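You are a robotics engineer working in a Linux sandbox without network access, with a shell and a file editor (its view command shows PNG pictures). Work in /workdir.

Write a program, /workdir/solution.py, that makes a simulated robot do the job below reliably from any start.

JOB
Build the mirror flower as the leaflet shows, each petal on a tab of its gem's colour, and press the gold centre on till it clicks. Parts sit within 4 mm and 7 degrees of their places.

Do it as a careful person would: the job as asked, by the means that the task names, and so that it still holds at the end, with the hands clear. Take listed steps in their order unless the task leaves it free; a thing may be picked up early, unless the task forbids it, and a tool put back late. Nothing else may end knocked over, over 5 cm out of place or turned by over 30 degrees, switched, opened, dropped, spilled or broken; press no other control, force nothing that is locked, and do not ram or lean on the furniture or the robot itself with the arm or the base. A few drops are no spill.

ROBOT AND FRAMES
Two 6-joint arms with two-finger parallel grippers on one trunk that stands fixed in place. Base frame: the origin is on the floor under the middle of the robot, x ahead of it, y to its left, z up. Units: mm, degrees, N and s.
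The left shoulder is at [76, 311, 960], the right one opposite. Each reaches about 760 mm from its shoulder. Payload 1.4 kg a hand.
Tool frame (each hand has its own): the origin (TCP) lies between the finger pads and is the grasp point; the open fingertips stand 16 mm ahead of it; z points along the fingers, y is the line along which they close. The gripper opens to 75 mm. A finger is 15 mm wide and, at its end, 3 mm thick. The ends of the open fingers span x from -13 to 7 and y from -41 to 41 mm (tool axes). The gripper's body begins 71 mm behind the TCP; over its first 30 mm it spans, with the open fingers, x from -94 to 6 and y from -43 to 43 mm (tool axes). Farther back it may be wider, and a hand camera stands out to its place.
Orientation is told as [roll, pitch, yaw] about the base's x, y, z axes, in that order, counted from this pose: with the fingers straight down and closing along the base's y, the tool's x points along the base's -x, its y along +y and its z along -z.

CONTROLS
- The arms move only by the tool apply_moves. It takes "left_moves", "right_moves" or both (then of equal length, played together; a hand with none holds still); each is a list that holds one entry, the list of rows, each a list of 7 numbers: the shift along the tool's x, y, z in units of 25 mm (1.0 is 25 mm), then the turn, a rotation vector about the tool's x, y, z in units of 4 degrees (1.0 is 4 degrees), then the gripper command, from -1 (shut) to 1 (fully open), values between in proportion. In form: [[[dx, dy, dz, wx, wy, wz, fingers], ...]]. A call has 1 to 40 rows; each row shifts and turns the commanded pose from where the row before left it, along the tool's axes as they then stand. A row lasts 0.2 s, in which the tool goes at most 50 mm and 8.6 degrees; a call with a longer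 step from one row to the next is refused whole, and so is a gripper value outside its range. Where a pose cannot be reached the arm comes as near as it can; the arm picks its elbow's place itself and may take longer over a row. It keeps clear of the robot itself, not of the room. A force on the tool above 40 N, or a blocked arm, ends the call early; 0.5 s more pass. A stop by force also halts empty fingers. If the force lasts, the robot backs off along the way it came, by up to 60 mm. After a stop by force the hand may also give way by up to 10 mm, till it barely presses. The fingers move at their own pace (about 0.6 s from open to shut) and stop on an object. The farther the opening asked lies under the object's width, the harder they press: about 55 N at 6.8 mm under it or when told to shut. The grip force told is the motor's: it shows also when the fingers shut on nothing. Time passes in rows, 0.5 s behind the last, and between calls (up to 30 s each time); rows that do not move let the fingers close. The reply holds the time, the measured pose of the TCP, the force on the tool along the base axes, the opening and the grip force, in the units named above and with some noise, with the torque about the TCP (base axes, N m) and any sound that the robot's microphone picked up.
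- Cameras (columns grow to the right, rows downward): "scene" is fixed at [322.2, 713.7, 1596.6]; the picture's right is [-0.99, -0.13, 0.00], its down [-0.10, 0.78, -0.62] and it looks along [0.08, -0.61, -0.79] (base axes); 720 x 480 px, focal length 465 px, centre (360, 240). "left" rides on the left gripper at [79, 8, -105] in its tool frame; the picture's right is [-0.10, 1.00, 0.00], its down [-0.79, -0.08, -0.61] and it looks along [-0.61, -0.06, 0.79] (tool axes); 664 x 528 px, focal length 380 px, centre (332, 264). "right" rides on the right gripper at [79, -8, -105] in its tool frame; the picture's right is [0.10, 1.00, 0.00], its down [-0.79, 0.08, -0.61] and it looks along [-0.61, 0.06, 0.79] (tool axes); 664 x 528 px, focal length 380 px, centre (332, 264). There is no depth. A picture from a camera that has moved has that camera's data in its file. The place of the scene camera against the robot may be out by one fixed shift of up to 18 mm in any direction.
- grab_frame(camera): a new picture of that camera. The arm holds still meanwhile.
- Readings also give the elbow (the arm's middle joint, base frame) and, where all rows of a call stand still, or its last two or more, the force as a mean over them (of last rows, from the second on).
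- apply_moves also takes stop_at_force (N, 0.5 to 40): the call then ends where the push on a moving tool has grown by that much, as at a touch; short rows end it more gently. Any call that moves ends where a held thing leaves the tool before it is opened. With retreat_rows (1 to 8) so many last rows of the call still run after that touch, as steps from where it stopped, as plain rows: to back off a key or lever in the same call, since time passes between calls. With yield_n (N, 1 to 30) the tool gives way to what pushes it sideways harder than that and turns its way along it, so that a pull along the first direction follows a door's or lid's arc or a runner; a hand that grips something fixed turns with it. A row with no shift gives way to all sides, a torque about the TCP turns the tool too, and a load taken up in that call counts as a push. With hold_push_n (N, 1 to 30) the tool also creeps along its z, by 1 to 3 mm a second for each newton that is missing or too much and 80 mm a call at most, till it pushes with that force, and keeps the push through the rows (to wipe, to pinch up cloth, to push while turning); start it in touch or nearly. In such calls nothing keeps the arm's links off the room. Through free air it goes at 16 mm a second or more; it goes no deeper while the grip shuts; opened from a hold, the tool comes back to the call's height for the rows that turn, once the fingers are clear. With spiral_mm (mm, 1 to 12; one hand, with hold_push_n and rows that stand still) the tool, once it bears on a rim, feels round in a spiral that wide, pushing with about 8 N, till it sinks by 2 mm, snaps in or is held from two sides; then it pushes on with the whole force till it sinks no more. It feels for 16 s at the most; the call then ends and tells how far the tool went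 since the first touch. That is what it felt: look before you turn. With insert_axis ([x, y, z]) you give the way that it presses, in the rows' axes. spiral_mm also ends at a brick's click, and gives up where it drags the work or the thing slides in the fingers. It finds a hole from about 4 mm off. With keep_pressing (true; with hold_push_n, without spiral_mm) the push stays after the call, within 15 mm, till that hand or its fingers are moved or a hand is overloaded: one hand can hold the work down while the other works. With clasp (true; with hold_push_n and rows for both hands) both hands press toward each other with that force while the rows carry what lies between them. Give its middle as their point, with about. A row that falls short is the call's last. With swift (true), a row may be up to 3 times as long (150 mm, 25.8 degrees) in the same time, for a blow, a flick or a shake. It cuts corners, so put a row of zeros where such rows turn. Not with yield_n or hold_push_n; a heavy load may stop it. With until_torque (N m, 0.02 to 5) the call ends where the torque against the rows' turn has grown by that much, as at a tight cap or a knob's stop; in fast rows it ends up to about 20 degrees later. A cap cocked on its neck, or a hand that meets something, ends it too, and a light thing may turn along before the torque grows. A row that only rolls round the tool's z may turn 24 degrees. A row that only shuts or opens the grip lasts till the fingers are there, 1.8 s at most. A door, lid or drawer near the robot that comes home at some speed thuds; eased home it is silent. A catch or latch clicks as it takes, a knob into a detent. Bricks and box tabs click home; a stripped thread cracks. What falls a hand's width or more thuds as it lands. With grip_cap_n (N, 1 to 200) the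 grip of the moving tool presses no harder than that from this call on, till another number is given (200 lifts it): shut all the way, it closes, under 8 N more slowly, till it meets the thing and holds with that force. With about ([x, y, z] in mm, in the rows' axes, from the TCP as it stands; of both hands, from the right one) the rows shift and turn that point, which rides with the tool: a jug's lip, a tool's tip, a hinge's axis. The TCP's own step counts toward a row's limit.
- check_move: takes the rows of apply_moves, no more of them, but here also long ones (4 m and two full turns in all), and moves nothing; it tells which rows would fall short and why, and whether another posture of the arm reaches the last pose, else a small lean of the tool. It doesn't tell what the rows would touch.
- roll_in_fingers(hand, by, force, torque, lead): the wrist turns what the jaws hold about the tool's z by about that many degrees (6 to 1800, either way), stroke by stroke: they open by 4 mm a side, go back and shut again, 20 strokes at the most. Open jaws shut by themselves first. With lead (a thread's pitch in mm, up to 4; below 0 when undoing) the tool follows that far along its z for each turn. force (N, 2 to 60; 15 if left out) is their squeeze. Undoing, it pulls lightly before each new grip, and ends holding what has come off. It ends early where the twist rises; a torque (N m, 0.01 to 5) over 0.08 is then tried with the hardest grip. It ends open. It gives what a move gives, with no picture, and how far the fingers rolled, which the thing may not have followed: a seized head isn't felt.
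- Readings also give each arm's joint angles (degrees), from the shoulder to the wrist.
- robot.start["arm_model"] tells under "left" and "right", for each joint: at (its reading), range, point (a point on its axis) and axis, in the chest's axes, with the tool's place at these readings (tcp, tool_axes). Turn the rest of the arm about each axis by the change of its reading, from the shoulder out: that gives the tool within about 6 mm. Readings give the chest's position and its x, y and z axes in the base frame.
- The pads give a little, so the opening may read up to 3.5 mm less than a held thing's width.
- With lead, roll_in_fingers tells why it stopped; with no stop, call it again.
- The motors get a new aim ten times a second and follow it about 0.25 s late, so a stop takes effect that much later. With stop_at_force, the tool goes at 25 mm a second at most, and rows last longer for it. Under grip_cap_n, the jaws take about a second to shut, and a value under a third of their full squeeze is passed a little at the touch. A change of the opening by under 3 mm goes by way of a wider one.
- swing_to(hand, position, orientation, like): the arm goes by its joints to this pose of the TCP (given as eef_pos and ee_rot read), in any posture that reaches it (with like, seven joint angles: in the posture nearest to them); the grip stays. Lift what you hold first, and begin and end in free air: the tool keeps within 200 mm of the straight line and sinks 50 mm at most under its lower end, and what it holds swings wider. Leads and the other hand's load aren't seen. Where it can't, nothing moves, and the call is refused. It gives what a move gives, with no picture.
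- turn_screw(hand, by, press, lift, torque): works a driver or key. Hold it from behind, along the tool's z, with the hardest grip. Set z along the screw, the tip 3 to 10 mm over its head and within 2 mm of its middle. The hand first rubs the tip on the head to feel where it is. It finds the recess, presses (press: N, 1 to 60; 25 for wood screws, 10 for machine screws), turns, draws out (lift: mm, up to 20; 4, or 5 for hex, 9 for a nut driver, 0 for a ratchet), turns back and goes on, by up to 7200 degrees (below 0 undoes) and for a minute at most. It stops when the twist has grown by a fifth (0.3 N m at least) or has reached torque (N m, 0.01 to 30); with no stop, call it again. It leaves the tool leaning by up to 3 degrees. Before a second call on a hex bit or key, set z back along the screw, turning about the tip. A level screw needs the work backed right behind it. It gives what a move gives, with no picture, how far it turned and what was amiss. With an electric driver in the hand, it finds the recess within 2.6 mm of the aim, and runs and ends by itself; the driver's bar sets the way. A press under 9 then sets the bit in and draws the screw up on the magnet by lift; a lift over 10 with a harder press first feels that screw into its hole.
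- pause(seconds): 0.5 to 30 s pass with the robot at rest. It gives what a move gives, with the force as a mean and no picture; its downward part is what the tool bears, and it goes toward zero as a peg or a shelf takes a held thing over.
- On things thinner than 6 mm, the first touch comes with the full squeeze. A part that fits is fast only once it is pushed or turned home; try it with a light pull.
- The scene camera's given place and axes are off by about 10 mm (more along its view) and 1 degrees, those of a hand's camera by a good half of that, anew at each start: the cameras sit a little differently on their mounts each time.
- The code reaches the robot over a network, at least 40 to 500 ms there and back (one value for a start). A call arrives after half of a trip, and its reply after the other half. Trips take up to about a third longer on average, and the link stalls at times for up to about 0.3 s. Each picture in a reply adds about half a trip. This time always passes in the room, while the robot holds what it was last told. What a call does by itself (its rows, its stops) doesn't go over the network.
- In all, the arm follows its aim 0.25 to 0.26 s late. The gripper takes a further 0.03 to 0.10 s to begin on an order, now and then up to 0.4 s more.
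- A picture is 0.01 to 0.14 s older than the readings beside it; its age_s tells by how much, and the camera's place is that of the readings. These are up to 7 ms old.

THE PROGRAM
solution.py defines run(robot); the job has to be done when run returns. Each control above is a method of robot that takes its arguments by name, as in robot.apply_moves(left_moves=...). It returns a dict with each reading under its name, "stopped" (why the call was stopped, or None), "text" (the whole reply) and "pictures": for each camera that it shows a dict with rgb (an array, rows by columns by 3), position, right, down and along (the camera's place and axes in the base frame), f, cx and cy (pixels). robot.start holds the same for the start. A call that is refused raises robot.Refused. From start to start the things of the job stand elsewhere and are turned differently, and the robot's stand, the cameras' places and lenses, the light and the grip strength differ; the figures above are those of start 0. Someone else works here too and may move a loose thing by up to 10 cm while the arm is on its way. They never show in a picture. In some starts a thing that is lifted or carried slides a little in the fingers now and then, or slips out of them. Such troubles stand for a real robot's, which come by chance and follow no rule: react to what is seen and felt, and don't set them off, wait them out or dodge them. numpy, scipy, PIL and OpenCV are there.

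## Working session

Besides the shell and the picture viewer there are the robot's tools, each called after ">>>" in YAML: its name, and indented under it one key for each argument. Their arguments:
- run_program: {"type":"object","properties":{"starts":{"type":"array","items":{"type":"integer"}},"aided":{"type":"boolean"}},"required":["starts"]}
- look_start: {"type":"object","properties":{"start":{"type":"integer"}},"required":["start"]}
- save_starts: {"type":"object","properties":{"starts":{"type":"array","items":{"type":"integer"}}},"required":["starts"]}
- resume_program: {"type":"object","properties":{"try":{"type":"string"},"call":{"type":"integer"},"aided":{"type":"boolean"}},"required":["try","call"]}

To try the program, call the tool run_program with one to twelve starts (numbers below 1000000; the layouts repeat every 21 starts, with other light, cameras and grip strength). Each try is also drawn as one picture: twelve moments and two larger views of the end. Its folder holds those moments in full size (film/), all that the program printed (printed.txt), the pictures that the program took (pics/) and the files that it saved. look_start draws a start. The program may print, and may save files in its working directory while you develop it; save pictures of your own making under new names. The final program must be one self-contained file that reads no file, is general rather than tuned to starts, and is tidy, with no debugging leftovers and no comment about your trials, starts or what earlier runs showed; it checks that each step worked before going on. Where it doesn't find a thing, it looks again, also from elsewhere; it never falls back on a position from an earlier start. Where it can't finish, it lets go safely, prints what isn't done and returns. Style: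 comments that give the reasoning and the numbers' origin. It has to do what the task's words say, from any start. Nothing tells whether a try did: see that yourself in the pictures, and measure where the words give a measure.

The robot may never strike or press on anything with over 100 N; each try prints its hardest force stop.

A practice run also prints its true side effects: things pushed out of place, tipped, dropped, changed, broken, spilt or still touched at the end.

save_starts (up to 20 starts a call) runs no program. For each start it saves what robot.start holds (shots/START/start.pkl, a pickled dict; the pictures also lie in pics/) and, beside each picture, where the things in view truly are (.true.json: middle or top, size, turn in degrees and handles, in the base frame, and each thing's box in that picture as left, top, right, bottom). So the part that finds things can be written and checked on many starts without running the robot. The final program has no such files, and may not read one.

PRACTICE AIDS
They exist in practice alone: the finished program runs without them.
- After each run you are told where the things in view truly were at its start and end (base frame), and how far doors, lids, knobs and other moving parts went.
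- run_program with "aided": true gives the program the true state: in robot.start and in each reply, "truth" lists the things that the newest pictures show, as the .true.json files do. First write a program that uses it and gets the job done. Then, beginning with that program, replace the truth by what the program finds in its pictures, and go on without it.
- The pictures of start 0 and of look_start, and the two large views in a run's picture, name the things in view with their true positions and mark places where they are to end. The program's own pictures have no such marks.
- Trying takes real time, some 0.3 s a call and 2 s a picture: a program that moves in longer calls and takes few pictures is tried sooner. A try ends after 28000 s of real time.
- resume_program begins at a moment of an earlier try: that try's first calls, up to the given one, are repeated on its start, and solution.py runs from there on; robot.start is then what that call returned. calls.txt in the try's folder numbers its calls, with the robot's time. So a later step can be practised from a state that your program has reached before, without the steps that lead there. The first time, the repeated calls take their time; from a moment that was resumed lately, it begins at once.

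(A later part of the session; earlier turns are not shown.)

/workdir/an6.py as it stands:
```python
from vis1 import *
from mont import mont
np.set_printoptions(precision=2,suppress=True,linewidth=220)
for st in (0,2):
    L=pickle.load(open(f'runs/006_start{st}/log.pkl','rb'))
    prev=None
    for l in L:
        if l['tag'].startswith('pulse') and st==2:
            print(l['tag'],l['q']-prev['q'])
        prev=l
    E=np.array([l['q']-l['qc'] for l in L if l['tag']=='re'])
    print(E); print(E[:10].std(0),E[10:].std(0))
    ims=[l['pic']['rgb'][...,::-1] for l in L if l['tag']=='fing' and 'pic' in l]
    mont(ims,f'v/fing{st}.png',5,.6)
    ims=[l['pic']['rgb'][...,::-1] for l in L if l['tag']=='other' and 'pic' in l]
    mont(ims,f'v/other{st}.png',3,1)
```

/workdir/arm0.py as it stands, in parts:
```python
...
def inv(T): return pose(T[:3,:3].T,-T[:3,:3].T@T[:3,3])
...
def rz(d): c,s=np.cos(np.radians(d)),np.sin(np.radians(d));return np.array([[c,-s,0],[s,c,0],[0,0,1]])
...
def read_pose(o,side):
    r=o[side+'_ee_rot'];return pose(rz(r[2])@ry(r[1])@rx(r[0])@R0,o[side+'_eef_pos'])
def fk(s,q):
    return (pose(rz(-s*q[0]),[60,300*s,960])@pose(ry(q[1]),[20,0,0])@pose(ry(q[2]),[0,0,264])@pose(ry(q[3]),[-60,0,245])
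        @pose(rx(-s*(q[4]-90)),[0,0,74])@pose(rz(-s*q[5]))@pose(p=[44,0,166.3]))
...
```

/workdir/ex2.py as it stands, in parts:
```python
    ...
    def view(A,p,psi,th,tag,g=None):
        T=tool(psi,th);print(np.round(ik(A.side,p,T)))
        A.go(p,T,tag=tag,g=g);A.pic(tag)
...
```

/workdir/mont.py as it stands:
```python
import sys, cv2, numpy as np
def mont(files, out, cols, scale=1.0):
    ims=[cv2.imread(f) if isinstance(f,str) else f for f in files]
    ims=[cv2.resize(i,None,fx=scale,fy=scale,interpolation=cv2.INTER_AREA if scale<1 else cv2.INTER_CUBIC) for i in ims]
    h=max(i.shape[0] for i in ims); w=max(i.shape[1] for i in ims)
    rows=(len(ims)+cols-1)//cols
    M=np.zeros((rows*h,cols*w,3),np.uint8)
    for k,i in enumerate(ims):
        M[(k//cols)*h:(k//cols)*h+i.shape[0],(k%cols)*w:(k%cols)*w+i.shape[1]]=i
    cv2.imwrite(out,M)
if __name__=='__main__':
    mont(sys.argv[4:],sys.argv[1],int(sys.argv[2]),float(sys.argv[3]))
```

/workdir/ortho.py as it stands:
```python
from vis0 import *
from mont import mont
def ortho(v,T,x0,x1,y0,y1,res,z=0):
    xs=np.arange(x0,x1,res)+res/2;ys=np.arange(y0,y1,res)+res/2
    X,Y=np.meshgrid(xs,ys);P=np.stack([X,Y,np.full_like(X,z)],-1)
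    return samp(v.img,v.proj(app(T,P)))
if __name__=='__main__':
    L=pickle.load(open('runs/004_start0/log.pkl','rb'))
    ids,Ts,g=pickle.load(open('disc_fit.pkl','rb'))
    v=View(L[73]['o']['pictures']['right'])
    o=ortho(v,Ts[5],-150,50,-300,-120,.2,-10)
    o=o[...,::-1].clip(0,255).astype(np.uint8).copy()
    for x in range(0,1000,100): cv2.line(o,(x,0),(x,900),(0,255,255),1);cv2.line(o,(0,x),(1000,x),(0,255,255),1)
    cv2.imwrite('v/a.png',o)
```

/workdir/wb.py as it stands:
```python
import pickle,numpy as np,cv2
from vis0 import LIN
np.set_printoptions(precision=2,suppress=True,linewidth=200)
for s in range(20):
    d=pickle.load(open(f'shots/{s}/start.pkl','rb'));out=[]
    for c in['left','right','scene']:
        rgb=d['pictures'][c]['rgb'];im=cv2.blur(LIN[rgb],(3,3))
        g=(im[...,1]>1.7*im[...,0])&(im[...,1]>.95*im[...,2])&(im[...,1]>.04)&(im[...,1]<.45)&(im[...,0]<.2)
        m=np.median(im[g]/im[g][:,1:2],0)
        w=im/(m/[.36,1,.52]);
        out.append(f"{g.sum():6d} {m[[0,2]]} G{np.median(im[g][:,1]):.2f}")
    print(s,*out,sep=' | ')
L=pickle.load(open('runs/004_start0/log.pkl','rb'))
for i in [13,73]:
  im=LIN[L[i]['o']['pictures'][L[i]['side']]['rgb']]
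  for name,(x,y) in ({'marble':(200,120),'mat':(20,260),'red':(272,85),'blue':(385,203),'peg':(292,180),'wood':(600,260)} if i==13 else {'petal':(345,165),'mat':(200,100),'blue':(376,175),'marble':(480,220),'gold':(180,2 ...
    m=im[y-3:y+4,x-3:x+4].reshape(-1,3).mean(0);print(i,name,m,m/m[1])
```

```bash
cd /workdir; cat > t1.py <<'EOF'
from vis1 import *
np.set_printoptions(precision=2,suppress=True,linewidth=220)
def J(s,q):
    T=fk(s,q);return np.array([np.r_[(fk(s,q+e*1e-3)[:3,3]-T[:3,3])/1000/np.radians(1e-3),Rot.from_matrix(fk(s,q+e*1e-3)[:3,:3]@T[:3,:3].T).as_rotvec()/np.radians(1e-3)] for e in np.eye(6)]).T
for run in('005_start0','005_start5','005_start15','006_start2'):
  L=pickle.load(open(f'runs/{run}/log.pkl','rb'))
  for side,s in(('left',1),('right',-1)):
    X=[];Y=[]
    for l in L:
        if l['side']==side and side+'_ft_force' in l['o']:
            o=l['o'];X.append(np.radians(l['qc']-l['q']));Y.append(J(s,l['q']).T@np.r_[o.get(side+'_mean force',o[side+'_ft_force']),o[side+'_wrist_torque']])
    X=np.array(X);Y=np.array(Y)
    P=np.array([np.polyfit(X[:,j],Y[:,j],1) for j in range(6)])
    print(run,side,len(X),'k',P[:,0],'b',P[:,1],'res',np.array([np.std(Y[:,j]-np.polyval(P[j],X[:,j])) for j in range(6)]))
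for st in(0,2):
    L=[l for l in pickle.load(open(f'runs/006_start{st}/log.pkl','rb')) if l['tag']=='re']
    E=np.array([l['q']-l['qc'] for l in L]);q=L[0]['q'];Jq=J(-1,q)*np.radians(1)*1000
    D=(E-E.mean(0))@Jq[:3].T@rz(q[0]);print(q,D.std(0));print(rz(q[0]).T@Jq[:3])
for st in range(20):
    S=pickle.load(open(f'shots/{st}/start.pkl','rb'))
    print(st,S['chest position'],*[(S[sd+'_eef_pos'],np.round(fk(s,np.delete(S[sd+'_joint angles'],2))[:3,3]-S[sd+'_eef_pos'],1)) for sd,s in(('left',1),('right',-1))],S['pictures']['left']['f'])
print(S.keys())
EOF
python3 t1.py
```

```text
005_start0 left 62 k [ -49.38  -15.74 -102.82   32.76    0.67  -10.97] b [-0.02  0.22  0.54  0.3  -0.01  0.01] res [0.18 1.21 1.26 1.43 0.13 0.16]
005_start0 right 26 k [ -49.59   40.05 -171.39   75.69    0.13   -8.91] b [ 0.01  0.72 -0.54  0.13 -0.02  0.01] res [0.35 0.52 1.29 2.29 0.13 0.32]
005_start5 left 61 k [ -44.4    -7.75 -111.49   30.92    1.53  -12.41] b [ 0.    0.25 -0.05  0.16  0.    0.01] res [0.24 1.31 1.3  1.56 0.13 0.2 ]
005_start5 right 21 k [ -56.4    46.69 -189.44   63.39   -0.04  -17.29] b [-0.09  0.77 -0.24  0.56  0.03 -0.08] res [0.32 0.37 1.38 2.67 0.13 0.3 ]
005_start15 left 64 k [ -51.09   -3.69 -120.19   52.62    2.52  -13.22] b [-0.03  0.36 -0.41  0.08  0.   -0.01] res [0.25 1.47 1.49 1.79 0.1  0.19]
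005_start15 right 25 k [ -50.92   31.67 -155.43   45.1    -2.49   -6.21] b [ 0.07  0.49  0.59  0.6  -0.01 -0.03] res [0.23 0.61 1.13 2.   0.16 0.26]
006_start2 left 53 k [ -54.36   40.04 -164.04  115.89   -2.63   -9.76] b [-0.01  0.43 -0.36  0.08  0.02 -0.02] res [0.26 0.62 1.43 1.34 0.11 0.07]
006_start2 right 31 k [ -46.05    5.92 -145.5    63.39   -3.3    -6.77] b [-0.03 -0.62  0.27  1.27  0.11 -0.06] res [0.17 1.3  0.67 1.05 0.1  0.04]
[36.52 43.44 75.58 41.78 89.77 -0.08] [0.77 0.55 1.02]
[[-0.01 -2.03 -5.37 -4.21  0.   -0.  ]
 [ 8.42  0.    0.    0.   -2.9   0.77]
 [ 0.   -8.07 -4.9  -0.65 -0.01  0.  ]]
[31.67 37.69 86.13 37.78 89.89 -0.03] [0.91 0.74 1.1 ]
[[-0.01 -2.09 -5.73 -4.22  0.   -0.  ]
 [ 7.9  -0.    0.   -0.   -2.9   0.77]
 [ 0.   -7.55 -4.73 -0.6  -0.    0.  ]]
0 [0.3, -0.0, 960.0] ([254.0, 469.5, 959.2], array([0.3, 0.1, 0.1])) ([268.9, -457.2, 960.4], array([ 0.2, -0. , -0.2])) 379.8
1 [-0.1, -0.1, 960.1] ([280.5, 178.9, 1009.0], array([ 0.2, -0.3,  0.2])) ([318.0, -102.0, 963.2], array([-0. ,  0.2, -0.1])) 379.8
2 [-0.1, -0.1, 960.0] ([284.4, 421.6, 960.0], array([-0.2,  0.3, -0.3])) ([230.5, -503.1, 1013.1], array([ 0.2, -0.3,  0. ])) 379.8
3 [0.0, -0.2, 960.0] ([340.2, 203.5, 962.7], array([ 0.4, -0.3,  0.1])) ([271.8, -446.1, 959.9], array([-0.2, -0.3, -0.2])) 379.8
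4 [0.1, 0.0, 960.0] ([291.3, 411.9, 957.9], array([-0.3, -0.4,  0. ])) ([267.5, -578.6, 964.2], array([ 0.3,  0.3, -0.1])) 379.8
5 [-0.1, 0.0, 960.1] ([254.4, 475.3, 984.4], array([-0. ,  0.2, -0.3])) ([265.0, -448.6, 1005.0], array([ 0.2, -0.2,  0.1])) 379.8
6 [0.1, -0.0, 959.9] ([282.3, 180.9, 1003.2], array([ 0.2, -0.1, -0. ])) ([271.1, -444.6, 960.7], array([-0.1, -0.2, -0.1])) 379.8
7 [-0.1, 0.1, 960.0] ([290.9, 418.0, 961.0], array([ 0.4, -0.3,  0. ])) ([228.5, -501.6, 960.4], array([ 0.1, -0.1, -0. ])) 379.8
8 [-0.1, -0.0, 960.1] ([262.4, 456.9, 960.2], array([ 0.4, -0.3,  0.3])) ([314.1, -117.1, 963.1], array([-0.2,  0.2,  0.2])) 379.8
9 [-0.2, -0.1, 959.9] ([333.1, 216.3, 963.1], array([-0.2, -0.1, -0.1])) ([282.6, -425.5, 958.1], array([ 0.1, -0.2,  0.2])) 379.8
10 [0.0, 0.1, 959.9] ([286.5, 417.4, 958.7], array([ 0.3, -0.1,  0. ])) ([228.1, -500.2, 959.8], array([ 0.4, -0.3,  0.4])) 379.8
11 [-0.1, -0.0, 960.0] ([231.0, 493.4, 991.6], array([-0.1, -0. , -0.1])) ([284.5, -427.6, 961.5], array([-0.3,  0.1, -0.1])) 379.8
12 [0.2, 0.0, 960.2] ([274.8, 439.2, 960.0], array([ 0.4, -0.3, -0.2])) ([241.0, -483.8, 960.1], array([-0.1,  0.1,  0.2])) 379.8
13 [-0.2, -0.1, 959.9] ([313.3, 111.7, 963.6], array([ 0. , -0.1, -0.2])) ([246.5, -478.6, 959.8], array([-0.2,  0. , -0.3])) 379.8
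14 [-0.1, -0.2, 960.0] ([287.4, 426.8, 1015.8], array([-0.2,  0.1, -0.1])) ([233.7, -491.0, 999.4], array([ 0.2,  0.2, -0.2])) 379.8
15 [-0.2, -0.1, 960.0] ([292.1, 410.2, 961.3], array([ 0.2, -0.2,  0.1])) ([336.6, -271.9, 962.4], array([-0. ,  0. , -0.2])) 379.8
16 [0.0, -0.1, 960.0] ([280.8, 429.3, 960.0], array([-0.2, -0.1,  0. ])) ([238.1, -493.5, 960.4], array([ 0.2,  0.2, -0.2])) 379.8
17 [0.0, 0.1, 960.1] ([300.1, 143.8, 962.0], array([ 0.1, -0.4,  0. ])) ([249.5, -104.9, 1021.4], array([ 0.2, -0.1, -0.3])) 379.8
18 [0.1, 0.0, 959.9] ([283.8, 426.5, 959.4], array([ 0.1, -0. ,  0.4])) ([229.5, -489.9, 1014.6], array([ 0. ,  0. , -0.2])) 379.8
19 [0.0, -0.2, 960.0] ([262.4, 458.8, 1006.6], array([ 0.1, -0.1,  0.1])) ([264.1, -463.8, 959.4], array([-0.1, -0.1, -0.1])) 379.8
dict_keys(['stopped', 'text', 'time_s', 'left_eef_pos', 'left_ee_rot', 'left_ft_force', 'left_wrist_torque', 'left_width', 'left_grip_force', 'left_joint angles', 'left_elbow', 'right_eef_pos', 'right_ee_rot', 'right_ft_force', 'right_wrist_torque', 'right_width', 'right_grip_force', 'right_joint angles', 'right_elbow', 'chest position', 'chest axes', 'pictures', 'arm_model'])
```

```bash
cd /workdir; cat > t1.py <<'EOF'
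from vis1 import *
np.set_printoptions(precision=2,suppress=True,linewidth=220)
def J(s,q):
    T=fk(s,q);return np.array([np.r_[(fk(s,q+e*1e-3)[:3,3]-T[:3,3])/1000/np.radians(1e-3),Rot.from_matrix(fk(s,q+e*1e-3)[:3,:3]@T[:3,:3].T).as_rotvec()/np.radians(1e-3)] for e in np.eye(6)]).T
D=[]
for run in('005_start0','005_start5','005_start15'):
  L=pickle.load(open(f'runs/{run}/log.pkl','rb'))
  for side,s in(('left',1),('right',-1)):
    for l in L:
        if l['side']==side and side+'_ft_force' in l['o']:
            o=l['o'];D.append((J(s,l['q']),np.radians(l['qc']-l['q']),np.array(o.get(side+'_mean force',o[side+'_ft_force'])),np.array(o[side+'_wrist_torque'])))
def test(name,f,y):
    A=np.concatenate([np.c_[f(j)*e,f(j)] for j,e,F,T in D]);Y=np.concatenate([y(F,T) for j,e,F,T in D])
    k=np.linalg.lstsq(A,Y,rcond=None)[0];print(name,k,np.std(Y-A@k).round(3),np.std(Y).round(3))
test('full F',lambda j:np.linalg.inv(j.T)[:3],lambda F,T:F)
test('full T',lambda j:np.linalg.inv(j.T)[3:],lambda F,T:T)
test('pos F',lambda j:np.linalg.pinv(j[:3].T),lambda F,T:F)
test('rot T',lambda j:np.linalg.pinv(j[3:].T),lambda F,T:T)
for lam in(.02,.05,.1):
    test(f'damped F {lam}',lambda j:(np.linalg.inv(j@j.T+lam**2*np.eye(6))@j)[:3],lambda F,T:F)
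    test(f'damped T {lam}',lambda j:(np.linalg.inv(j@j.T+lam**2*np.eye(6))@j)[3:],lambda F,T:T)
EOF
python3 t1.py
```

```text
full F [-47.61 -45.24 -30.29   4.36  -3.29  -6.24   0.07   0.08   0.15   0.11  -0.05  -0.06] 2.054 5.286
full T [ 3.66 -0.15  0.33 -2.89 -4.79 -4.88 -0.02 -0.02 -0.01  0.01 -0.   -0.  ] 0.036 0.1
pos F [ -44.36  -33.24 -183.89   32.13   -3.39 -213.63    0.07    0.83   -1.02    1.22   -0.22   -1.98] 2.985 5.286
rot T [ 4.38e+00 -5.49e-01 -1.31e+00 -1.70e+01 -6.70e+00 -9.27e+00 -1.94e-03 -1.01e+09  8.38e+08  1.70e+08 -7.40e-03 -1.70e-04] 0.032 0.1
damped F 0.02 [-47.82 -46.57 -34.3    3.26  -3.86  -6.16   0.52   0.1    0.17   0.14  -0.16  -0.5 ] 1.943 5.286
damped T 0.02 [ 3.68 -0.14  0.32 -3.   -4.8  -4.89 -0.02 -0.02 -0.01  0.01  0.   -0.  ] 0.036 0.1
damped F 0.05 [-49.22 -53.23 -47.28  -2.34  -4.96  -6.09   0.76   0.11   0.2    0.16  -0.22  -0.74] 1.823 5.286
damped T 0.05 [ 3.81 -0.17  0.26 -3.5  -4.85 -4.9  -0.02 -0.03 -0.04 -0.02  0.   -0.  ] 0.035 0.1
damped F 0.1 [-54.04 -69.87 -79.96 -19.47  -6.98  -6.41  -0.2    0.18   0.39   0.27  -0.02   0.21] 2.047 5.286
damped T 0.1 [ 4.32 -0.29  0.46 -4.62 -5.   -5.01 -0.02 -0.05 -0.15 -0.07  0.   -0.  ] 0.034 0.1
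```

```bash
mkdir -p /workdir/src /workdir/old; cd /workdir; mv an6.py ba_*.py base0.py ex?.py grid.py gridfit.py ik_part.py kin?.py ortho.py vis0.py wb.py old/ ; cat > src/a_geo.py <<'EOF'
import itertools
from collections import namedtuple

import cv2
import numpy as np
from scipy.optimize import linear_sum_assignment
from scipy.spatial.transform import Rotation

# ---------------------------------------------------------------------------------------------
# Poses are 4 x 4 matrices in mm; a twist is a turn vector in degrees and then a shift.
# ---------------------------------------------------------------------------------------------


def pose(turn=np.eye(3), at=(0, 0, 0)):
    T = np.eye(4)
    T[:3, :3], T[:3, 3] = turn, at
    return T


def shift(x=0, y=0, z=0):
    return pose(at=(x, y, z))


def inv(T):
    return pose(T[:3, :3].T, -T[:3, :3].T @ T[:3, 3])


def put(T, points):
    return np.asarray(points, float) @ T[:3, :3].T + T[:3, 3]


def about(axis, degrees):
    c, s = np.cos(np.radians(degrees)), np.sin(np.radians(degrees))
    i, j = (axis + 1) % 3, (axis + 2) % 3
    T = np.eye(4)
    T[i, i], T[i, j], T[j, i], T[j, j] = c, -s, s, c
    return T


def rx(degrees):
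    return about(0, degrees)


def ry(degrees):
    return about(1, degrees)


def rz(degrees):
    return about(2, degrees)


def twist(v):
    return pose(Rotation.from_rotvec(v[:3], degrees=True).as_matrix(), v[3:6])


def untwist(T):
    return np.r_[Rotation.from_matrix(T[:3, :3]).as_rotvec(degrees=True), T[:3, 3]]


def wrap(degrees):
    return (degrees + 180) % 360 - 180


def bearing(v):
    return np.degrees(np.arctan2(v[1], v[0]))


def slope(T):
    """Angle between a part's z and the vertical."""
    return np.degrees(np.arccos(np.clip(T[2, 2], -1, 1)))


def gap(A, B):
    """Level distance between the origins of two poses."""
    return np.hypot(*(A[:2, 3] - B[:2, 3]))


def slopes_of(f, x, step=1e-3):
    """Jacobian of f at x."""
    y = f(x)
    return np.array([(f(x + step * e) - y) / step for e in np.eye(len(x))]).T


# ---------------------------------------------------------------------------------------------
# The arm's six joints. Lengths and ranges are those of robot.start["arm_model"]; `side` is +1
# for the left arm and -1 for the right.
# ---------------------------------------------------------------------------------------------

DOWN = np.diag([-1., 1, -1, 1])
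UPPER_ARM, FOREARM, FOREARM_OFFSET, WRIST = 264, 245, 60, 74
TCP_IN_WRIST = np.array([44, 0, 166.3])
# The ranges less some 5 degrees for the lead over friction. The elbow is straight at 14.
LOWEST = np.array([-140, -80, 22, -84, 8, -113])
HIGHEST = np.array([140, 110, 165, 84, 172, 113])


def shoulder(side):
    return np.array([60., 300 * side, 960])


def hand(heading, lean):
    """The fingers point down, leaning out by `lean` toward `heading`; the camera is behind them."""
    return rz(heading) @ ry(-lean) @ DOWN


def heading_of(T):
    return bearing(T[:3, 1]) - 90


def forward(side, q):
    return (shift(*shoulder(side)) @ rz(-side * q[0]) @ shift(x=20) @ ry(q[1])
            @ shift(z=UPPER_ARM) @ ry(q[2]) @ shift(-FOREARM_OFFSET, 0, FOREARM) @ ry(q[3])
            @ shift(z=WRIST) @ rx(-side * (q[4] - 90)) @ rz(-side * q[5]) @ shift(*TCP_IN_WRIST))


def backward(side, T):
    """Joint angles with the elbow up, or None beyond the arm's length."""
    x, y, z = T[:3, :3].T
    wrist = put(T, -TCP_IN_WRIST) - shoulder(side)
    swing = np.arctan2(wrist[1], wrist[0])
    out = np.array([np.cos(swing), np.sin(swing), 0])
    pitch = np.arctan2(z @ out, z[2]) % (2 * np.pi)
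    r, h = wrist @ out - WRIST * np.sin(pitch) - 20, wrist[2] - WRIST * np.cos(pitch)
    fore = np.hypot(FOREARM, FOREARM_OFFSET)
    cosine = (r * r + h * h - UPPER_ARM ** 2 - fore ** 2) / (2 * UPPER_ARM * fore)
    if abs(cosine) > 1:
        return None
    bend = np.arccos(cosine)
    upper = np.arctan2(r, h) - np.arctan2(fore * np.sin(bend), UPPER_ARM + fore * cosine)
    elbow = bend + np.arctan2(FOREARM_OFFSET, FOREARM)
    ahead = out * np.cos(pitch) - [0, 0, np.sin(pitch)]
    return np.degrees([-side * swing, upper, elbow, pitch - upper - elbow,
                       np.pi / 2 + side * np.arcsin(z[1] * out[0] - z[0] * out[1]),
                       side * np.arctan2(y @ ahead, x @ ahead)])


EOF
cat > src/b_shapes.py <<'EOF'
# ---------------------------------------------------------------------------------------------
# The kit and the fingers, as measured from camera pictures. A shape is a convex "solid", a flat
# "face" or a "hole" in a face; its colour tells it from its surroundings.
# ---------------------------------------------------------------------------------------------

Shape = namedtuple("Shape", "kind colour points")

PLATE = 6                             # a petal's thickness
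SLOT = 45                             # radius of the tabs, and so x of a petal's slot
TAB_TOP = {"red": 11, "blue": 18}     # above the disc
SEAT = {"red": 0, "blue": PLATE}      # the small petals lie on the large ones
GEM = {"red": 85.8, "blue": 71.8}     # x of the gem
MAT = -10                             # the mat's top against the disc's; the table is 8 lower
DISC_RADIUS = 130
HALF_OUTLINE = {
    "red": [(14.2, 0), (19.9, 5.4), (27.5, 12.3), (35.2, 18.4), (43.4, 23.4), (51.6, 27.5),
            (59.9, 30.9), (68, 33.6), (76.1, 35.5), (82, 36.4), (87, 36.7), (92, 36.3),
            (96.7, 35.1), (100.9, 32.7), (103.9, 29), (106.1, 25), (106.6, 20.5), (106.5, 16.6),
            (110, 14.2), (113.2, 11.3), (115.3, 7.7), (116.4, 4), (116.8, 0)],
    "blue": [(14.2, 0), (20, 4.4), (27.7, 10.1), (35.6, 15), (43.7, 18.8), (51.9, 21.7),
             (58, 23.3), (64, 24.4), (69, 24.8), (73.4, 24.5), (77.9, 23.6), (82, 22),
             (86.2, 19.7), (89.8, 16.5), (92.7, 12.7), (94.7, 8.6), (95.7, 4.2), (96.1, 0)]}


def rings(profile, corners=24, x=0):
    """Points of a turned body with the given (radius, height) steps."""
    a = np.arange(corners) * 2 * np.pi / corners
    return np.vstack([np.c_[x + r * np.cos(a), r * np.sin(a), np.full(corners, z)]
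                      for r, z in profile])


def oblong(length, width, z):
    return np.array([[SLOT + a * length / 2, b * width / 2, z]
                     for a, b in ((-1, -1), (1, -1), (1, 1), (-1, 1))])


def outline(colour, z):
    half = np.array(HALF_OUTLINE[colour])
    whole = np.vstack([half, half[-2:0:-1] * [1, -1]])
    return np.c_[whole, np.full(len(whole), z)]


def tab_colour(k):
    return ("red", "blue")[k % 2]


def tab(k):
    """Tab k stands at 36 k degrees. Its hipped roof steers a slot that is up to 2 mm off."""
    top = TAB_TOP[tab_colour(k)]
    body = np.vstack([oblong(18, 5, 0), oblong(18, 5, top - 3.55), oblong(14.6, 1.6, top)])
    return Shape("solid", tab_colour(k), put(rz(36 * k), body))


def petal(colour):
    """x runs from the flower's middle through the slot to the gem; z = 0 is the underside."""
    return [Shape("face", "grey", outline(colour, PLATE)),
            Shape("hole", "grey", oblong(18.65, 5.7, PLATE)),
            Shape("solid", colour, rings([(10.33, 6), (10.33, 16.4), (5.9, 20)], 12, GEM[colour]))]


def finger(side, opening):
    """One finger's outline as its hand's camera sees it, in the tool's frame."""
    edge = np.array([(6, 24.5, -60), (6.9, 23.2, -50.5), (6.9, 7.4, -13), (6.9, 2.5, 14.4),
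                     (6, 0, 14.4), (-3.9, 0, 13.8), (-17, 0, 1.2), (-45, 0.7, -38.4),
                     (-60, 0.7, -60)])
    return Shape("face", "black", (edge + [0, opening / 2, 0]) * [1, side, 1])


DISC = [tab(k) for k in range(10)] + [
    Shape("solid", "gold", rings([(8, 0), (8, 14.6)])),                   # the peg
    Shape("solid", "gold", rings([(3.8, 15), (3.8, 22.9), (2.6, 24.1)])),  # and its pin
    Shape("face", "white", rings([(DISC_RADIUS, 0)], 128))]
PART = {"red": petal("red"), "blue": petal("blue")}
PALM = Shape("solid", "black", np.array(list(itertools.product((-60, 8), (-70, 70), (-75, -55)))))


EOF
cat > src/c_vision.py <<'EOF'
# ---------------------------------------------------------------------------------------------
# Vision: known shapes are laid over a picture and drawn to the edges in it.
# ---------------------------------------------------------------------------------------------

LINEAR = ((np.arange(256) / 255) ** 2.2).astype(np.float32)
MAT_COLOUR = np.array([.39, 1, .66])   # in linear light in which the marble is white
# The least step across an edge, as a share of the brightness there, that isn't grain or shading.
LEAST_STEP = {"red": .08, "blue": .06, "gold": .05, "grey": .25, "white": .15, "black": .3}

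Fit = namedtuple("Fit", "pose cov hits seen")


def white_balance(rgb):
    """Gains that give the green mat its known colour, or None if it isn't in view."""
    image = cv2.blur(LINEAR[rgb], (3, 3))
    r, g, b = image.transpose(2, 0, 1)
    mat = (g * g > 2.6 * r * b) & (g > 1.15 * r) & (g > .8 * b) & (g > .03)
    if mat.sum() < 3000:
        return None
    return np.float32(MAT_COLOUR / np.median(image[mat] / g[mat][:, None], 0))


def sample(image, uv):
    flat = np.float32(uv).reshape(len(uv), -1, 2)
    values = cv2.remap(image, flat, None, cv2.INTER_LINEAR, borderMode=cv2.BORDER_REPLICATE)
    return values.reshape(uv.shape[:-1])


class Picture:
    """All poses given to a picture are in its camera's frame."""

    def __init__(self, shot, gains):
        self.rgb = shot["rgb"]
        self.focal = shot["f"]
        self.middle = np.array([shot["cx"], shot["cy"]]) - .5
        self.size = np.array(self.rgb.shape[1::-1])
        image = LINEAR[self.rgb]
        # Clipped highlights are white already: the gains would tint them.
        clipped = np.clip((image.max(2, keepdims=True) - .8) * 5, 0, 1)
        r, g, b = (image * (gains + (1 - gains) * clipped)).transpose(2, 0, 1)
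        low, self.light = np.minimum(np.minimum(r, g), b), np.maximum(np.maximum(r, g), b)
        self.maps = {"red": r - (g + b) / 2, "blue": b - (r + g) / 2, "gold": r - b,
                     "grey": 2 * low - self.light, "white": low, "black": -self.light}
        self.hidden = np.zeros(r.shape, bool)

    def project(self, P):
        return P[..., :2] / np.maximum(P[..., 2:], 1) * self.focal + self.middle

    def shows(self, P, border=4):
        uv = self.project(P)
        inside = (P[..., 2] > 20) & (uv > border).all(-1) & (uv < self.size - 1 - border).all(-1)
        u, v = np.moveaxis(np.int32(np.where(inside[..., None], uv, 0).round()), -1, 0)
        return inside & ~self.hidden[v, u]

    def on_level(self, camera, uv, z):
        """Where the rays through these pixels meet the height z, for a camera at that pose."""
        rays = np.c_[(uv - self.middle) / self.focal, np.ones(len(uv))] @ camera[:3, :3].T
        return camera[:3, 3] + rays * (z - camera[2, 3]) / np.minimum(rays[:, 2:], -1e-3)

    def rim(self, T, shape):
        if shape.kind != "solid":
            return shape.points
        uv = np.float32(self.project(put(T, shape.points)))
        return shape.points[cv2.convexHull(uv, returnPoints=False)[:, 0]]

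    def mask(self, T, shape, grow=2):
        uv = np.int32(self.project(put(T, self.rim(T, shape))).clip(-2e4, 2e4).round())
        painted = np.zeros(self.hidden.shape, np.uint8)
        cv2.fillPoly(painted, [uv], 1)
        cv2.polylines(painted, [uv], True, 1, 2 * grow + 1)
        return painted > 0

    def blobs(self, colour):
        """Middles and areas of the strongly red or blue patches."""
        tint, light = (cv2.GaussianBlur(m, (0, 0), .7) for m in (self.maps[colour], self.light))
        patch = (tint > {"red": .6, "blue": .5}[colour] * light + .004) & ~self.hidden
        _, _, stats, middles = cv2.connectedComponentsWithStats(np.uint8(patch))
        large = stats[1:, 4] >= 12
        return middles[1:][large], stats[1:, 4][large]

    def marks(self, T, shape):
        """Points 3 pixels apart on a shape's rim, clear of corners, and the rim's normals."""
        X = self.rim(T, shape)
        P = put(T, X)
        run = np.roll(self.project(P), -1, 0) - self.project(P)
        length = np.maximum(np.linalg.norm(run, axis=1), 1e-9)
        way = run / length[:, None]
        ahead = (P[:, 2] > 20) & (np.roll(P[:, 2], -1) > 20) & (length < 1500)
        ends = np.r_[0, np.cumsum(length * ahead)]
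        along = np.arange(1.5, ends[-1], 3)
        a = np.searchsorted(ends, along) - 1
        b, along = (a + 1) % len(X), along - ends[a]
        corner = (way * np.roll(way, 1, 0)).sum(1) < .85
        points = X[a] + (X[b] - X[a]) * (along / length[a])[:, None]
        keep = ~(corner[a] & (along < 1.5)) & ~(corner[b] & (length[a] - along < 1.5))
        keep &= self.shows(put(T, points))
        out = np.sign(np.cross(P, np.roll(P, -1, 0)).sum(0) @ P.mean(0))
        out *= -1 if shape.kind == "hole" else 1
        return points[keep], way[a[keep]][:, ::-1] * [out, -out]

    def steps(self, colour, uv, normals, reach):
        """How far along each normal the colour ends, and how clearly."""
        d = np.arange(-reach - 3, reach + 3.01, .5)
        sideways = np.arange(-1, 2)[:, None] * (normals[:, ::-1] * [1, -1])[:, None, None]
        grid = uv[:, None, None] + d[:, None, None] * normals[:, None, None] + sideways
        x = np.arange(-5, 6) * .5
        kernel = -x * np.exp(-x * x / 2)
        windows = np.lib.stride_tricks.sliding_window_view
        step = windows(sample(self.maps[colour], grid).mean(2), 11, 1) @ kernel / kernel[:5].sum()
        share = step / (windows(sample(self.light, grid[:, :, 1]), 11, 1).mean(2) + .02)
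        before, here, after, d = step[:, :-2], step[:, 1:-1], step[:, 2:], d[6:-6]
        clarity = np.minimum(share[:, 1:-1], 1) * (here >= before) * (here >= after)
        best = np.arange(len(uv)), np.argmax(clarity * np.exp(-.5 * (d / reach) ** 2), 1)
        bend = np.minimum(before - 2 * here + after, -1e-9)[best]
        return d[best[1]] + np.clip((before - after)[best] / bend / 4, -.5, .5), clarity[best]

    def edges(self, T, shapes, reach, covers):
        """Rim points with the edges found for them. A solid or a cover hides what is lower."""
        blinds = [(s, self.mask(T, s), s.points[:, 2].max() - .3)
                  for s in [*shapes, *covers] if s.kind == "solid"]
        found = []
        for n, shape in enumerate(shapes):
            X, normals = self.marks(T, shape)
            uv = self.project(put(T, X))
            u, v = np.int32(uv.round()).T
            free = np.ones(len(X), bool)
            for other, mask, top in blinds:
                if other is not shape:
                    free &= ~mask[v, u] | (X[:, 2] > top)
            if free.any():
                X, normals, uv = X[free], normals[free], uv[free]
                d, clarity = self.steps(shape.colour, uv, normals, reach)
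                found.append((X, normals, uv + normals * d[:, None],
                              clarity > LEAST_STEP[shape.colour], np.full(len(X), n)))
        return [np.concatenate(column) for column in zip(*found)]

    def fit(self, shapes, guess, sigma, reaches, pivot=(0, 0, 0), covers=()):
        """The pose near `guess` (spread `sigma`, about `pivot`) that lays the shapes on their
        edges, sought within each of `reaches` pixels in turn. Tells for each shape how many of
        its rim points were in view and how many of them lie on an edge."""
        C, T = shift(*pivot), guess
        # Blur moves the edges of faces and of solids by a fraction of a pixel each: fit that too.
        prior, bloom = np.diag(1 / np.r_[sigma, .25, .25] ** 2), np.zeros(2)
        solid = np.array([s.kind == "solid" for s in shapes])
        for reach in reaches:
            found = self.edges(T, shapes, reach, covers)
            if not found:
                return Fit(guess, np.diag(np.square(sigma)), *np.zeros((2, len(shapes))))
            X, normals, uv, clear, which = found
            kinds = np.c_[solid[which], ~solid[which]] * 1.
            for scale in np.maximum(reach / np.array([2, 2, 4, 4, 4]), .5):
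                P = put(T, X)
                miss = ((uv - self.project(P)) * normals).sum(1) - kinds @ bloom
                pull = np.c_[normals, -(normals * P[:, :2]).sum(1) / P[:, 2]]
                pull = pull * self.focal / P[:, 2:] @ T[:3, :3]
                J = np.c_[np.radians(np.cross(X - pivot, pull)), pull, kinds]
                # Neighbouring points share their errors, so each counts as thrice as uncertain.
                weight = clear / (1 + (miss / scale) ** 2) ** 2 / (3 * scale) ** 2
                cov = np.linalg.inv(J.T @ (J * weight[:, None]) + prior)
                off = np.r_[untwist(inv(guess @ C) @ T @ C), bloom]
                step = cov @ (J.T @ (weight * miss) - prior @ off)
                T, bloom = T @ C @ twist(step) @ inv(C), bloom + step[6:]
        hits = np.bincount(which, clear & (abs(miss) < 1), len(shapes))
        return Fit(T, cov[:6, :6], hits, np.bincount(which, minlength=len(shapes)))


def share(fit, which=slice(None)):
    """The share of the rim points in view that lie on an edge."""
    return np.sum(fit.hits[which]) / max(np.sum(fit.seen[which]), 10)


EOF
cat > t1.py <<'EOF'
exec(''.join(open(f'src/{n}.py').read() for n in('a_geo','b_shapes','c_vision')))
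import pickle,arm0,time
np.set_printoptions(precision=2,suppress=True,linewidth=220)
q=np.array([20,40,70,30,80,25.]);print(abs(forward(1,q)-arm0.fk(1,q)).max(),backward(-1,forward(-1,q)),abs(hand(30,20)[:3,:3]-arm0.tool(30,20)).max(),heading_of(hand(30,20)))
V,good=pickle.load(open('fing4.pkl','rb'));ref={(c['name'],c['side']):c['x'] for c in good}
for st in range(20):
  S=pickle.load(open(f'shots/{st}/start.pkl','rb'))
  for side in('left','right'):
    d=S['pictures'][side];p=Picture(d,np.ones(3,np.float32));r=S[side+'_ee_rot']
    tool=shift(*S[side+'_eef_pos'])@rz(r[2])@ry(r[1])@rx(r[0])@DOWN
    M=inv(tool)@pose(Rotation.from_matrix(np.array([d['right'],d['down'],d['along']]).T).as_matrix(),d['position'])
    p.hidden[385:]=True;t=time.time()
    F=p.fit([finger(s,75) for s in(1,-1)],inv(M),[.4,.4,.4,5,5,5],[40,30,20,10,5,3,2],pivot=M[:3,3])
    print(st,side,untwist(M)[3:],inv(F.pose)[:3,3]-M[:3,3],ref.get((f's_{st}',side),ref.get((f'5_{st}',side),np.zeros(6)))[3:],round(share(F),2),round(time.time()-t,2),white_balance(d['rgb']))
EOF
python3 t1.py
```

```text
0.0 [20. 40. 70. 30. 80. 25.] 0.0 30.000000000000014
0 left [  79.96    8.11 -104.95] [ 2.93 -6.   -2.66] [ 3.07 -5.7  -3.23] 0.99 0.1 [1.   1.   1.09]
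0 right [  78.85   -7.72 -104.33] [ 4.44 -2.03 -3.72] [ 3.23 -3.51 -3.38] 0.95 0.11 [0.93 1.   1.21]
1 left [  79.28    6.87 -104.65] [-3.98  6.6  -1.57] [-4.14  6.44 -1.7 ] 0.89 0.12 [1.71 1.   0.75]
1 right [  79.31   -7.62 -104.42] [-4.34 -0.73  0.65] [-4.66 -0.59  0.7 ] 0.95 0.11 [0.95 1.   1.08]
2 left [  79.73    7.54 -104.72] [-8.04  4.16  5.77] [0. 0. 0.] 0.98 0.12 [0.99 1.   1.  ]
2 right [  79.09   -7.9  -104.55] [-4.85 -1.06  4.6 ] [0. 0. 0.] 0.97 0.12 [1.08 1.   0.98]
3 left [  79.74    6.55 -104.71] [1.19 4.49 4.56] [1.34 4.03 4.3 ] 0.98 0.11 [0.87 1.   1.  ]
3 right [  79.14   -7.6  -104.1 ] [-6.7   8.44  8.47] [-6.74  8.83  8.88] 0.98 0.11 [0.97 1.   0.92]
4 left [  80.03    7.09 -104.63] [-0.37  2.99 -2.92] [-0.27  3.02 -3.16] 0.97 0.12 [0.98 1.   0.98]
4 right [  78.9    -7.6  -104.32] [-1.36 -0.5   2.64] [-2.2  -0.63  2.83] 0.97 0.13 [1.09 1.   0.9 ]
5 left [  78.53    8.16 -104.64] [ 6.49  6.01 -9.02] [ 5.82  7.76 -9.34] 0.89 0.11 [0.89 1.   1.17]
5 right [  79.39   -7.72 -104.43] [-7.76  3.76  9.38] [-7.95  3.58  9.41] 0.96 0.13 [0.95 1.   1.14]
6 left [  79.41    7.02 -104.66] [3.84 4.71 6.13] [12.38  9.67 -3.9 ] 0.46 0.11 [1.08 1.   0.89]
6 right [  79.48   -7.58 -104.3 ] [ 0.05  2.88 -1.76] [-0.    3.13 -1.77] 0.94 0.11 [1.04 1.   0.92]
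7 left [  79.88    8.01 -104.58] [ 3.2   3.51 -7.08] [ 3.95  4.37 -7.48] 0.88 0.11 [0.96 1.   1.  ]
7 right [  79.14   -7.62 -104.41] [-0.56 -0.27  0.75] [-0.89  0.06  0.86] 0.93 0.11 [0.93 1.   1.  ]
8 left [  78.65    7.09 -104.86] [6.55 1.   0.9 ] [5.65 0.79 0.24] 0.97 0.11 [1.17 1.   0.86]
8 right [  79.3    -7.57 -104.7 ] [ 1.22 -4.77  1.74] [ 0.55 -5.39  1.5 ] 0.95 0.11 [0.97 1.   0.92]
9 left [  80.      8.44 -104.54] [-3.42  0.06  0.91] [-3.15  2.06  0.82] 0.95 0.12 [0.91 1.   0.97]
9 right [  78.93   -7.83 -104.74] [-2.67 -0.62 -5.48] [-3.46 -0.99 -5.74] 0.92 0.12 [0.93 1.   1.  ]
10 left [  79.63    7.28 -105.04] [ 2.11 -5.59  4.  ] [ 2.11 -5.3   3.25] 0.98 0.11 [0.94 1.   1.03]
10 right [  79.15   -7.7  -104.81] [ 2.6  -3.1  -0.11] [ 2.27 -2.9  -0.56] 0.98 0.11 [0.98 1.   0.98]
11 left [  78.64    7.72 -104.9 ] [ 2.2  -1.79 -7.58] [0. 0. 0.] 0.89 0.16 [0.86 1.   0.98]
11 right [  79.33   -7.68 -104.48] [-1.04  3.06 -3.37] [0. 0. 0.] 0.88 0.11 [0.91 1.   0.93]
12 left [  79.85    7.2  -104.47] [-9.94 -3.23 10.02] [0. 0. 0.] 0.99 0.11 [0.79 1.   1.05]
12 right [  79.28   -7.27 -104.37] [ 2.39 -9.66 -5.37] [0. 0. 0.] 0.94 0.19 [0.94 1.   0.94]
13 left [  79.54    6.78 -104.6 ] [ 3.67  1.63 -3.45] [0. 0. 0.] 0.97 0.11 [1.   1.   1.01]
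13 right [  79.31   -7.5  -104.33] [-11.7   -5.33   8.26] [0. 0. 0.] 0.98 0.15 [1.03 1.   1.06]
14 left [  79.83    7.09 -104.81] [ 1.95  2.21 -6.76] [0. 0. 0.] 0.96 0.11 [0.97 1.   0.98]
14 right [  78.95   -7.6  -104.49] [ 4.14 -2.56 -7.14] [0. 0. 0.] 0.82 0.11 [0.9  1.   0.98]
15 left [  78.88    7.16 -104.67] [ 5.32  0.97 -0.46] [ 3.94  2.51 -0.54] 0.95 0.11 [0.93 1.   1.16]
15 right [  79.1    -7.57 -104.47] [-5.76  3.7   4.69] [-6.17  3.7   4.57] 0.96 0.19 [0.84 1.   1.19]
16 left [  79.8     7.89 -104.68] [-6.63 -6.2   8.6 ] [0. 0. 0.] 0.99 0.12 [1.03 1.   0.96]
16 right [  79.     -7.57 -104.34] [ 6.31  0.68 -8.65] [0. 0. 0.] 0.93 0.11 [0.92 1.   1.06]
17 left [  79.76    8.07 -104.87] [-3.43  6.26 -3.44] [0. 0. 0.] 0.87 0.21 [0.86 1.   1.17]
17 right [  78.95   -7.83 -104.49] [-1.84 -0.92 -2.11] [0. 0. 0.] 0.97 0.11 [0.9  1.   1.12]
18 left [  80.29    7.14 -104.63] [-8.2   3.68  0.75] [0. 0. 0.] 0.94 0.12 [1.   1.   1.02]
18 right [  78.9    -7.46 -104.35] [ 1.75 -3.3  -3.3 ] [0. 0. 0.] 0.95 0.12 [1.03 1.   1.08]
19 left [  78.28    7.72 -104.7 ] [-0.62 -1.55 -1.45] [0. 0. 0.] 0.92 0.12 [1.04 1.   1.01]
19 right [  79.48   -7.62 -104.49] [-1.81 -6.56 -3.97] [0. 0. 0.] 0.87 0.12 [1.05 1.   0.99]
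```

```bash
cd /workdir; cat > t1.py <<'EOF'
exec(''.join(open(f'src/{n}.py').read() for n in('a_geo','b_shapes','c_vision')))
import pickle,arm0,time
np.set_printoptions(precision=2,suppress=True,linewidth=220)
def cam(d): return pose(Rotation.from_matrix(np.array([d['right'],d['down'],d['along']]).T).as_matrix(),d['position'])
for st in (0,5,15):
  L=pickle.load(open(f'runs/005_start{st}/log.pkl','rb'));S=pickle.load(open(f'shots/{st}/start.pkl','rb'))
  for side,s in(('left',1),('right',-1)):
    M=np.array([untwist(inv(arm0.read_pose(L[i-1]['o'],side))@cam(l['pic'])) for i,l in enumerate(L) if 'pic' in l and l['side']==side and 'pic' not in L[i-1]])
    print(st,side,M.mean(0),M.std(0),untwist(inv(arm0.read_pose(S,side))@cam(S['pictures'][side])))
    dq=np.array([np.delete(l['o'][side+'_joint angles'],2)-l['q'] for l in L if 'pic' not in l and l['side']==side]);print('   ',dq.mean(0),dq.std(0))
print({k:v for k,v in L[1]['pic'].items() if k!='rgb'} if 'pic' in L[1] else [ {k:v for k,v in l['pic'].items() if k!='rgb'} for l in L if 'pic' in l][0])
EOF
python3 t1.py; python3 mont.py v/t.png 2 1 shots/1/pics/*left*.png shots/6/pics/*left*.png
```

```text
0 left [ -28.35  -31.37   91.88   79.79    7.92 -104.93] [0.04 0.04 0.03 0.24 0.37 0.19] [ -28.49  -31.31   91.88   79.96    8.11 -104.95]
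    [ 0.   -0.01  0.01 -0.01  0.   -0.  ] [0.04 0.05 0.08 0.07 0.04 0.04]
0 right [ -30.56  -27.75   81.23   79.35   -7.86 -104.47] [0.06 0.05 0.03 0.16 0.17 0.14] [ -30.58  -27.64   81.24   78.85   -7.72 -104.33]
    [-0.01  0.01 -0.01  0.01  0.    0.  ] [0.04 0.05 0.08 0.06 0.04 0.04]
5 left [ -28.35  -31.35   91.71   78.97    8.45 -104.6 ] [0.04 0.06 0.04 0.41 0.25 0.16] [ -28.41  -31.29   91.74   78.53    8.16 -104.64]
    [ 0.   -0.01  0.01  0.   -0.01 -0.01] [0.03 0.05 0.08 0.07 0.04 0.04]
5 right [ -30.55  -27.63   81.11   79.54   -7.77 -104.56] [0.07 0.05 0.04 0.15 0.19 0.17] [ -30.43  -27.63   81.03   79.39   -7.72 -104.43]
    [ 0.   -0.03  0.05 -0.02 -0.   -0.01] [0.04 0.06 0.08 0.06 0.04 0.04]
15 left [ -28.37  -31.29   91.73   78.54    7.94 -104.44] [0.04 0.05 0.04 0.25 0.32 0.17] [ -28.46  -31.24   91.76   78.88    7.16 -104.67]
    [ 0.    0.01 -0.01 -0.   -0.    0.  ] [0.03 0.06 0.1  0.07 0.04 0.04]
15 right [ -30.59  -27.65   81.09   79.31   -7.7  -104.46] [0.07 0.05 0.03 0.26 0.15 0.19] [ -30.57  -27.57   81.06   79.1    -7.57 -104.47]
    [-0.01  0.01  0.    0.    0.01 -0.  ] [0.03 0.04 0.05 0.06 0.03 0.04]
{'position': array([340.3,  39.8, 925.9]), 'right': array([0.77, 0.64, 0.03]), 'down': array([ 0.33, -0.44,  0.83]), 'along': array([ 0.55, -0.63, -0.55]), 'f': 379.8, 'cx': 332.0, 'cy': 264.0, 'age_s': 0.075}
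```

View /workdir/v/t.png

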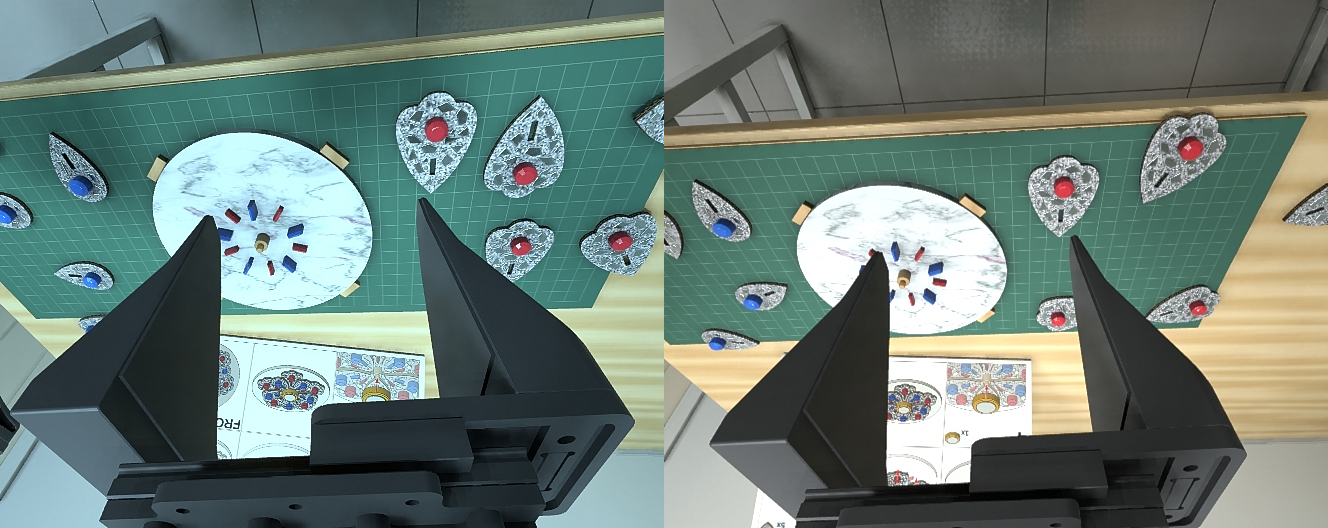

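```bash
cd /workdir; cat > t1.py <<'EOF'
exec(''.join(open(f'src/{n}.py').read() for n in('a_geo','b_shapes','c_vision')))
import pickle,arm0,time
np.set_printoptions(precision=2,suppress=True,linewidth=220)
for st in (0,2):
  L=pickle.load(open(f'runs/006_start{st}/log.pkl','rb'))
  for i,l in enumerate(L):
    if l['tag']=='fing':
        s=l['side'];o=L[i-1]['o'];print(s,o[s+'_eef_pos'],o[s+'_ee_rot'],l['pic']['position'],l['pic']['along'].tolist(),l['pic']['position']-put(arm0.read_pose(o,s),[79.3,7.8*(1 if s=='left' else -1),-104.6]))
print(l['o'].keys())
EOF
python3 t1.py
```

```text
left [426.7, 35.2, 837.8] [1.1, -1.3, -36.9] [364.5  89.4 940.8] [0.4727, -0.4128, -0.7785] [-0.38  0.54  0.1 ]
left [427.2, 35.0, 837.8] [1.1, -1.4, -36.9] [364.8  89.3 940.6] [0.4738, -0.4136, -0.7774] [-0.43  0.53  0.04]
left [427.3, 34.7, 837.8] [1.1, -1.4, -36.9] [364.8  89.1 940.6] [0.4739, -0.4141, -0.7771] [-0.53  0.63  0.04]
left [427.3, 34.5, 837.7] [1.0, -1.4, -36.9] [364.8  89.  940.5] [0.4738, -0.4143, -0.7771] [-0.64  0.59  0.05]
left [426.9, 34.7, 837.7] [1.1, -1.3, -37.0] [364.6  89.  940.6] [0.4729, -0.4131, -0.7782] [-0.57  0.53 -0.  ]
right [425.1, -31.1, 837.0] [-0.1, -1.7, 36.3] [363.4 -86.  939.2] [0.4752, 0.4216, -0.7723] [ 0.17  0.   -0.01]
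right [425.5, -30.8, 837.0] [0.0, -1.8, 36.3] [363.6 -86.  939. ] [0.4759, 0.4226, -0.7713] [ 0.01 -0.05 -0.06]
right [425.9, -31.1, 836.9] [0.0, -1.8, 36.2] [363.9 -86.3 938.8] [0.4764, 0.4224, -0.7711] [ 0.   -0.15 -0.16]
right [425.3, -30.6, 836.9] [-0.1, -1.7, 36.3] [363.5 -85.7 938.9] [0.4755, 0.4217, -0.7721] [ 0.07 -0.2  -0.21]
right [425.8, -30.9, 836.8] [0.0, -1.8, 36.3] [363.9 -86.1 938.7] [0.4762, 0.4224, -0.7713] [ 0.01 -0.05 -0.16]
left [406.8, 7.5, 837.4] [0.5, -1.6, -40.9] [348.6  66.1 939.8] [0.4417, -0.4528, -0.7745] [-0.58 -0.42 -0.01]
left [406.8, 7.0, 837.3] [0.6, -1.7, -40.8] [348.2  65.5 939.8] [0.4437, -0.4519, -0.7739] [-0.63 -0.4   0.22]
left [406.9, 6.7, 837.3] [0.6, -1.7, -40.9] [348.4  65.4 939.7] [0.4439, -0.4527, -0.7733] [-0.63 -0.3   0.12]
left [405.8, 7.7, 836.7] [0.6, -1.2, -40.9] [347.9  65.8 939.9] [0.4384, -0.4486, -0.7788] [-0.71 -0.31  0.21]
left [406.1, 7.4, 837.4] [0.6, -1.2, -40.9] [348.2  65.4 940.3] [0.4384, -0.4491, -0.7785] [-0.71 -0.41 -0.09]
right [443.6, -64.4, 838.0] [0.2, -1.7, 31.8] [ 378.  -114.3  940.2] [0.5043, 0.3864, -0.7722] [0.1  0.44 0.03]
right [443.6, -64.4, 838.0] [0.2, -1.7, 31.8] [ 378.  -114.3  940.3] [0.5038, 0.3862, -0.7727] [0.1  0.44 0.13]
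right [443.5, -64.5, 838.1] [0.2, -1.6, 31.8] [ 378.  -114.3  940.4] [0.5034, 0.3858, -0.7732] [ 0.05  0.45 -0.02]
right [443.8, -64.8, 838.1] [0.2, -1.5, 31.7] [ 378.4 -114.4  940.6] [0.5026, 0.3847, -0.7742] [0.08 0.44 0.04]
right [443.7, -64.1, 837.2] [0.2, -1.5, 31.8] [ 378.4 -113.8  939.5] [0.5012, 0.3844, -0.7752] [ 0.1   0.46 -0.16]
dict_keys(['stopped', 'text', 'taken', 'truth', 'pictures'])
```

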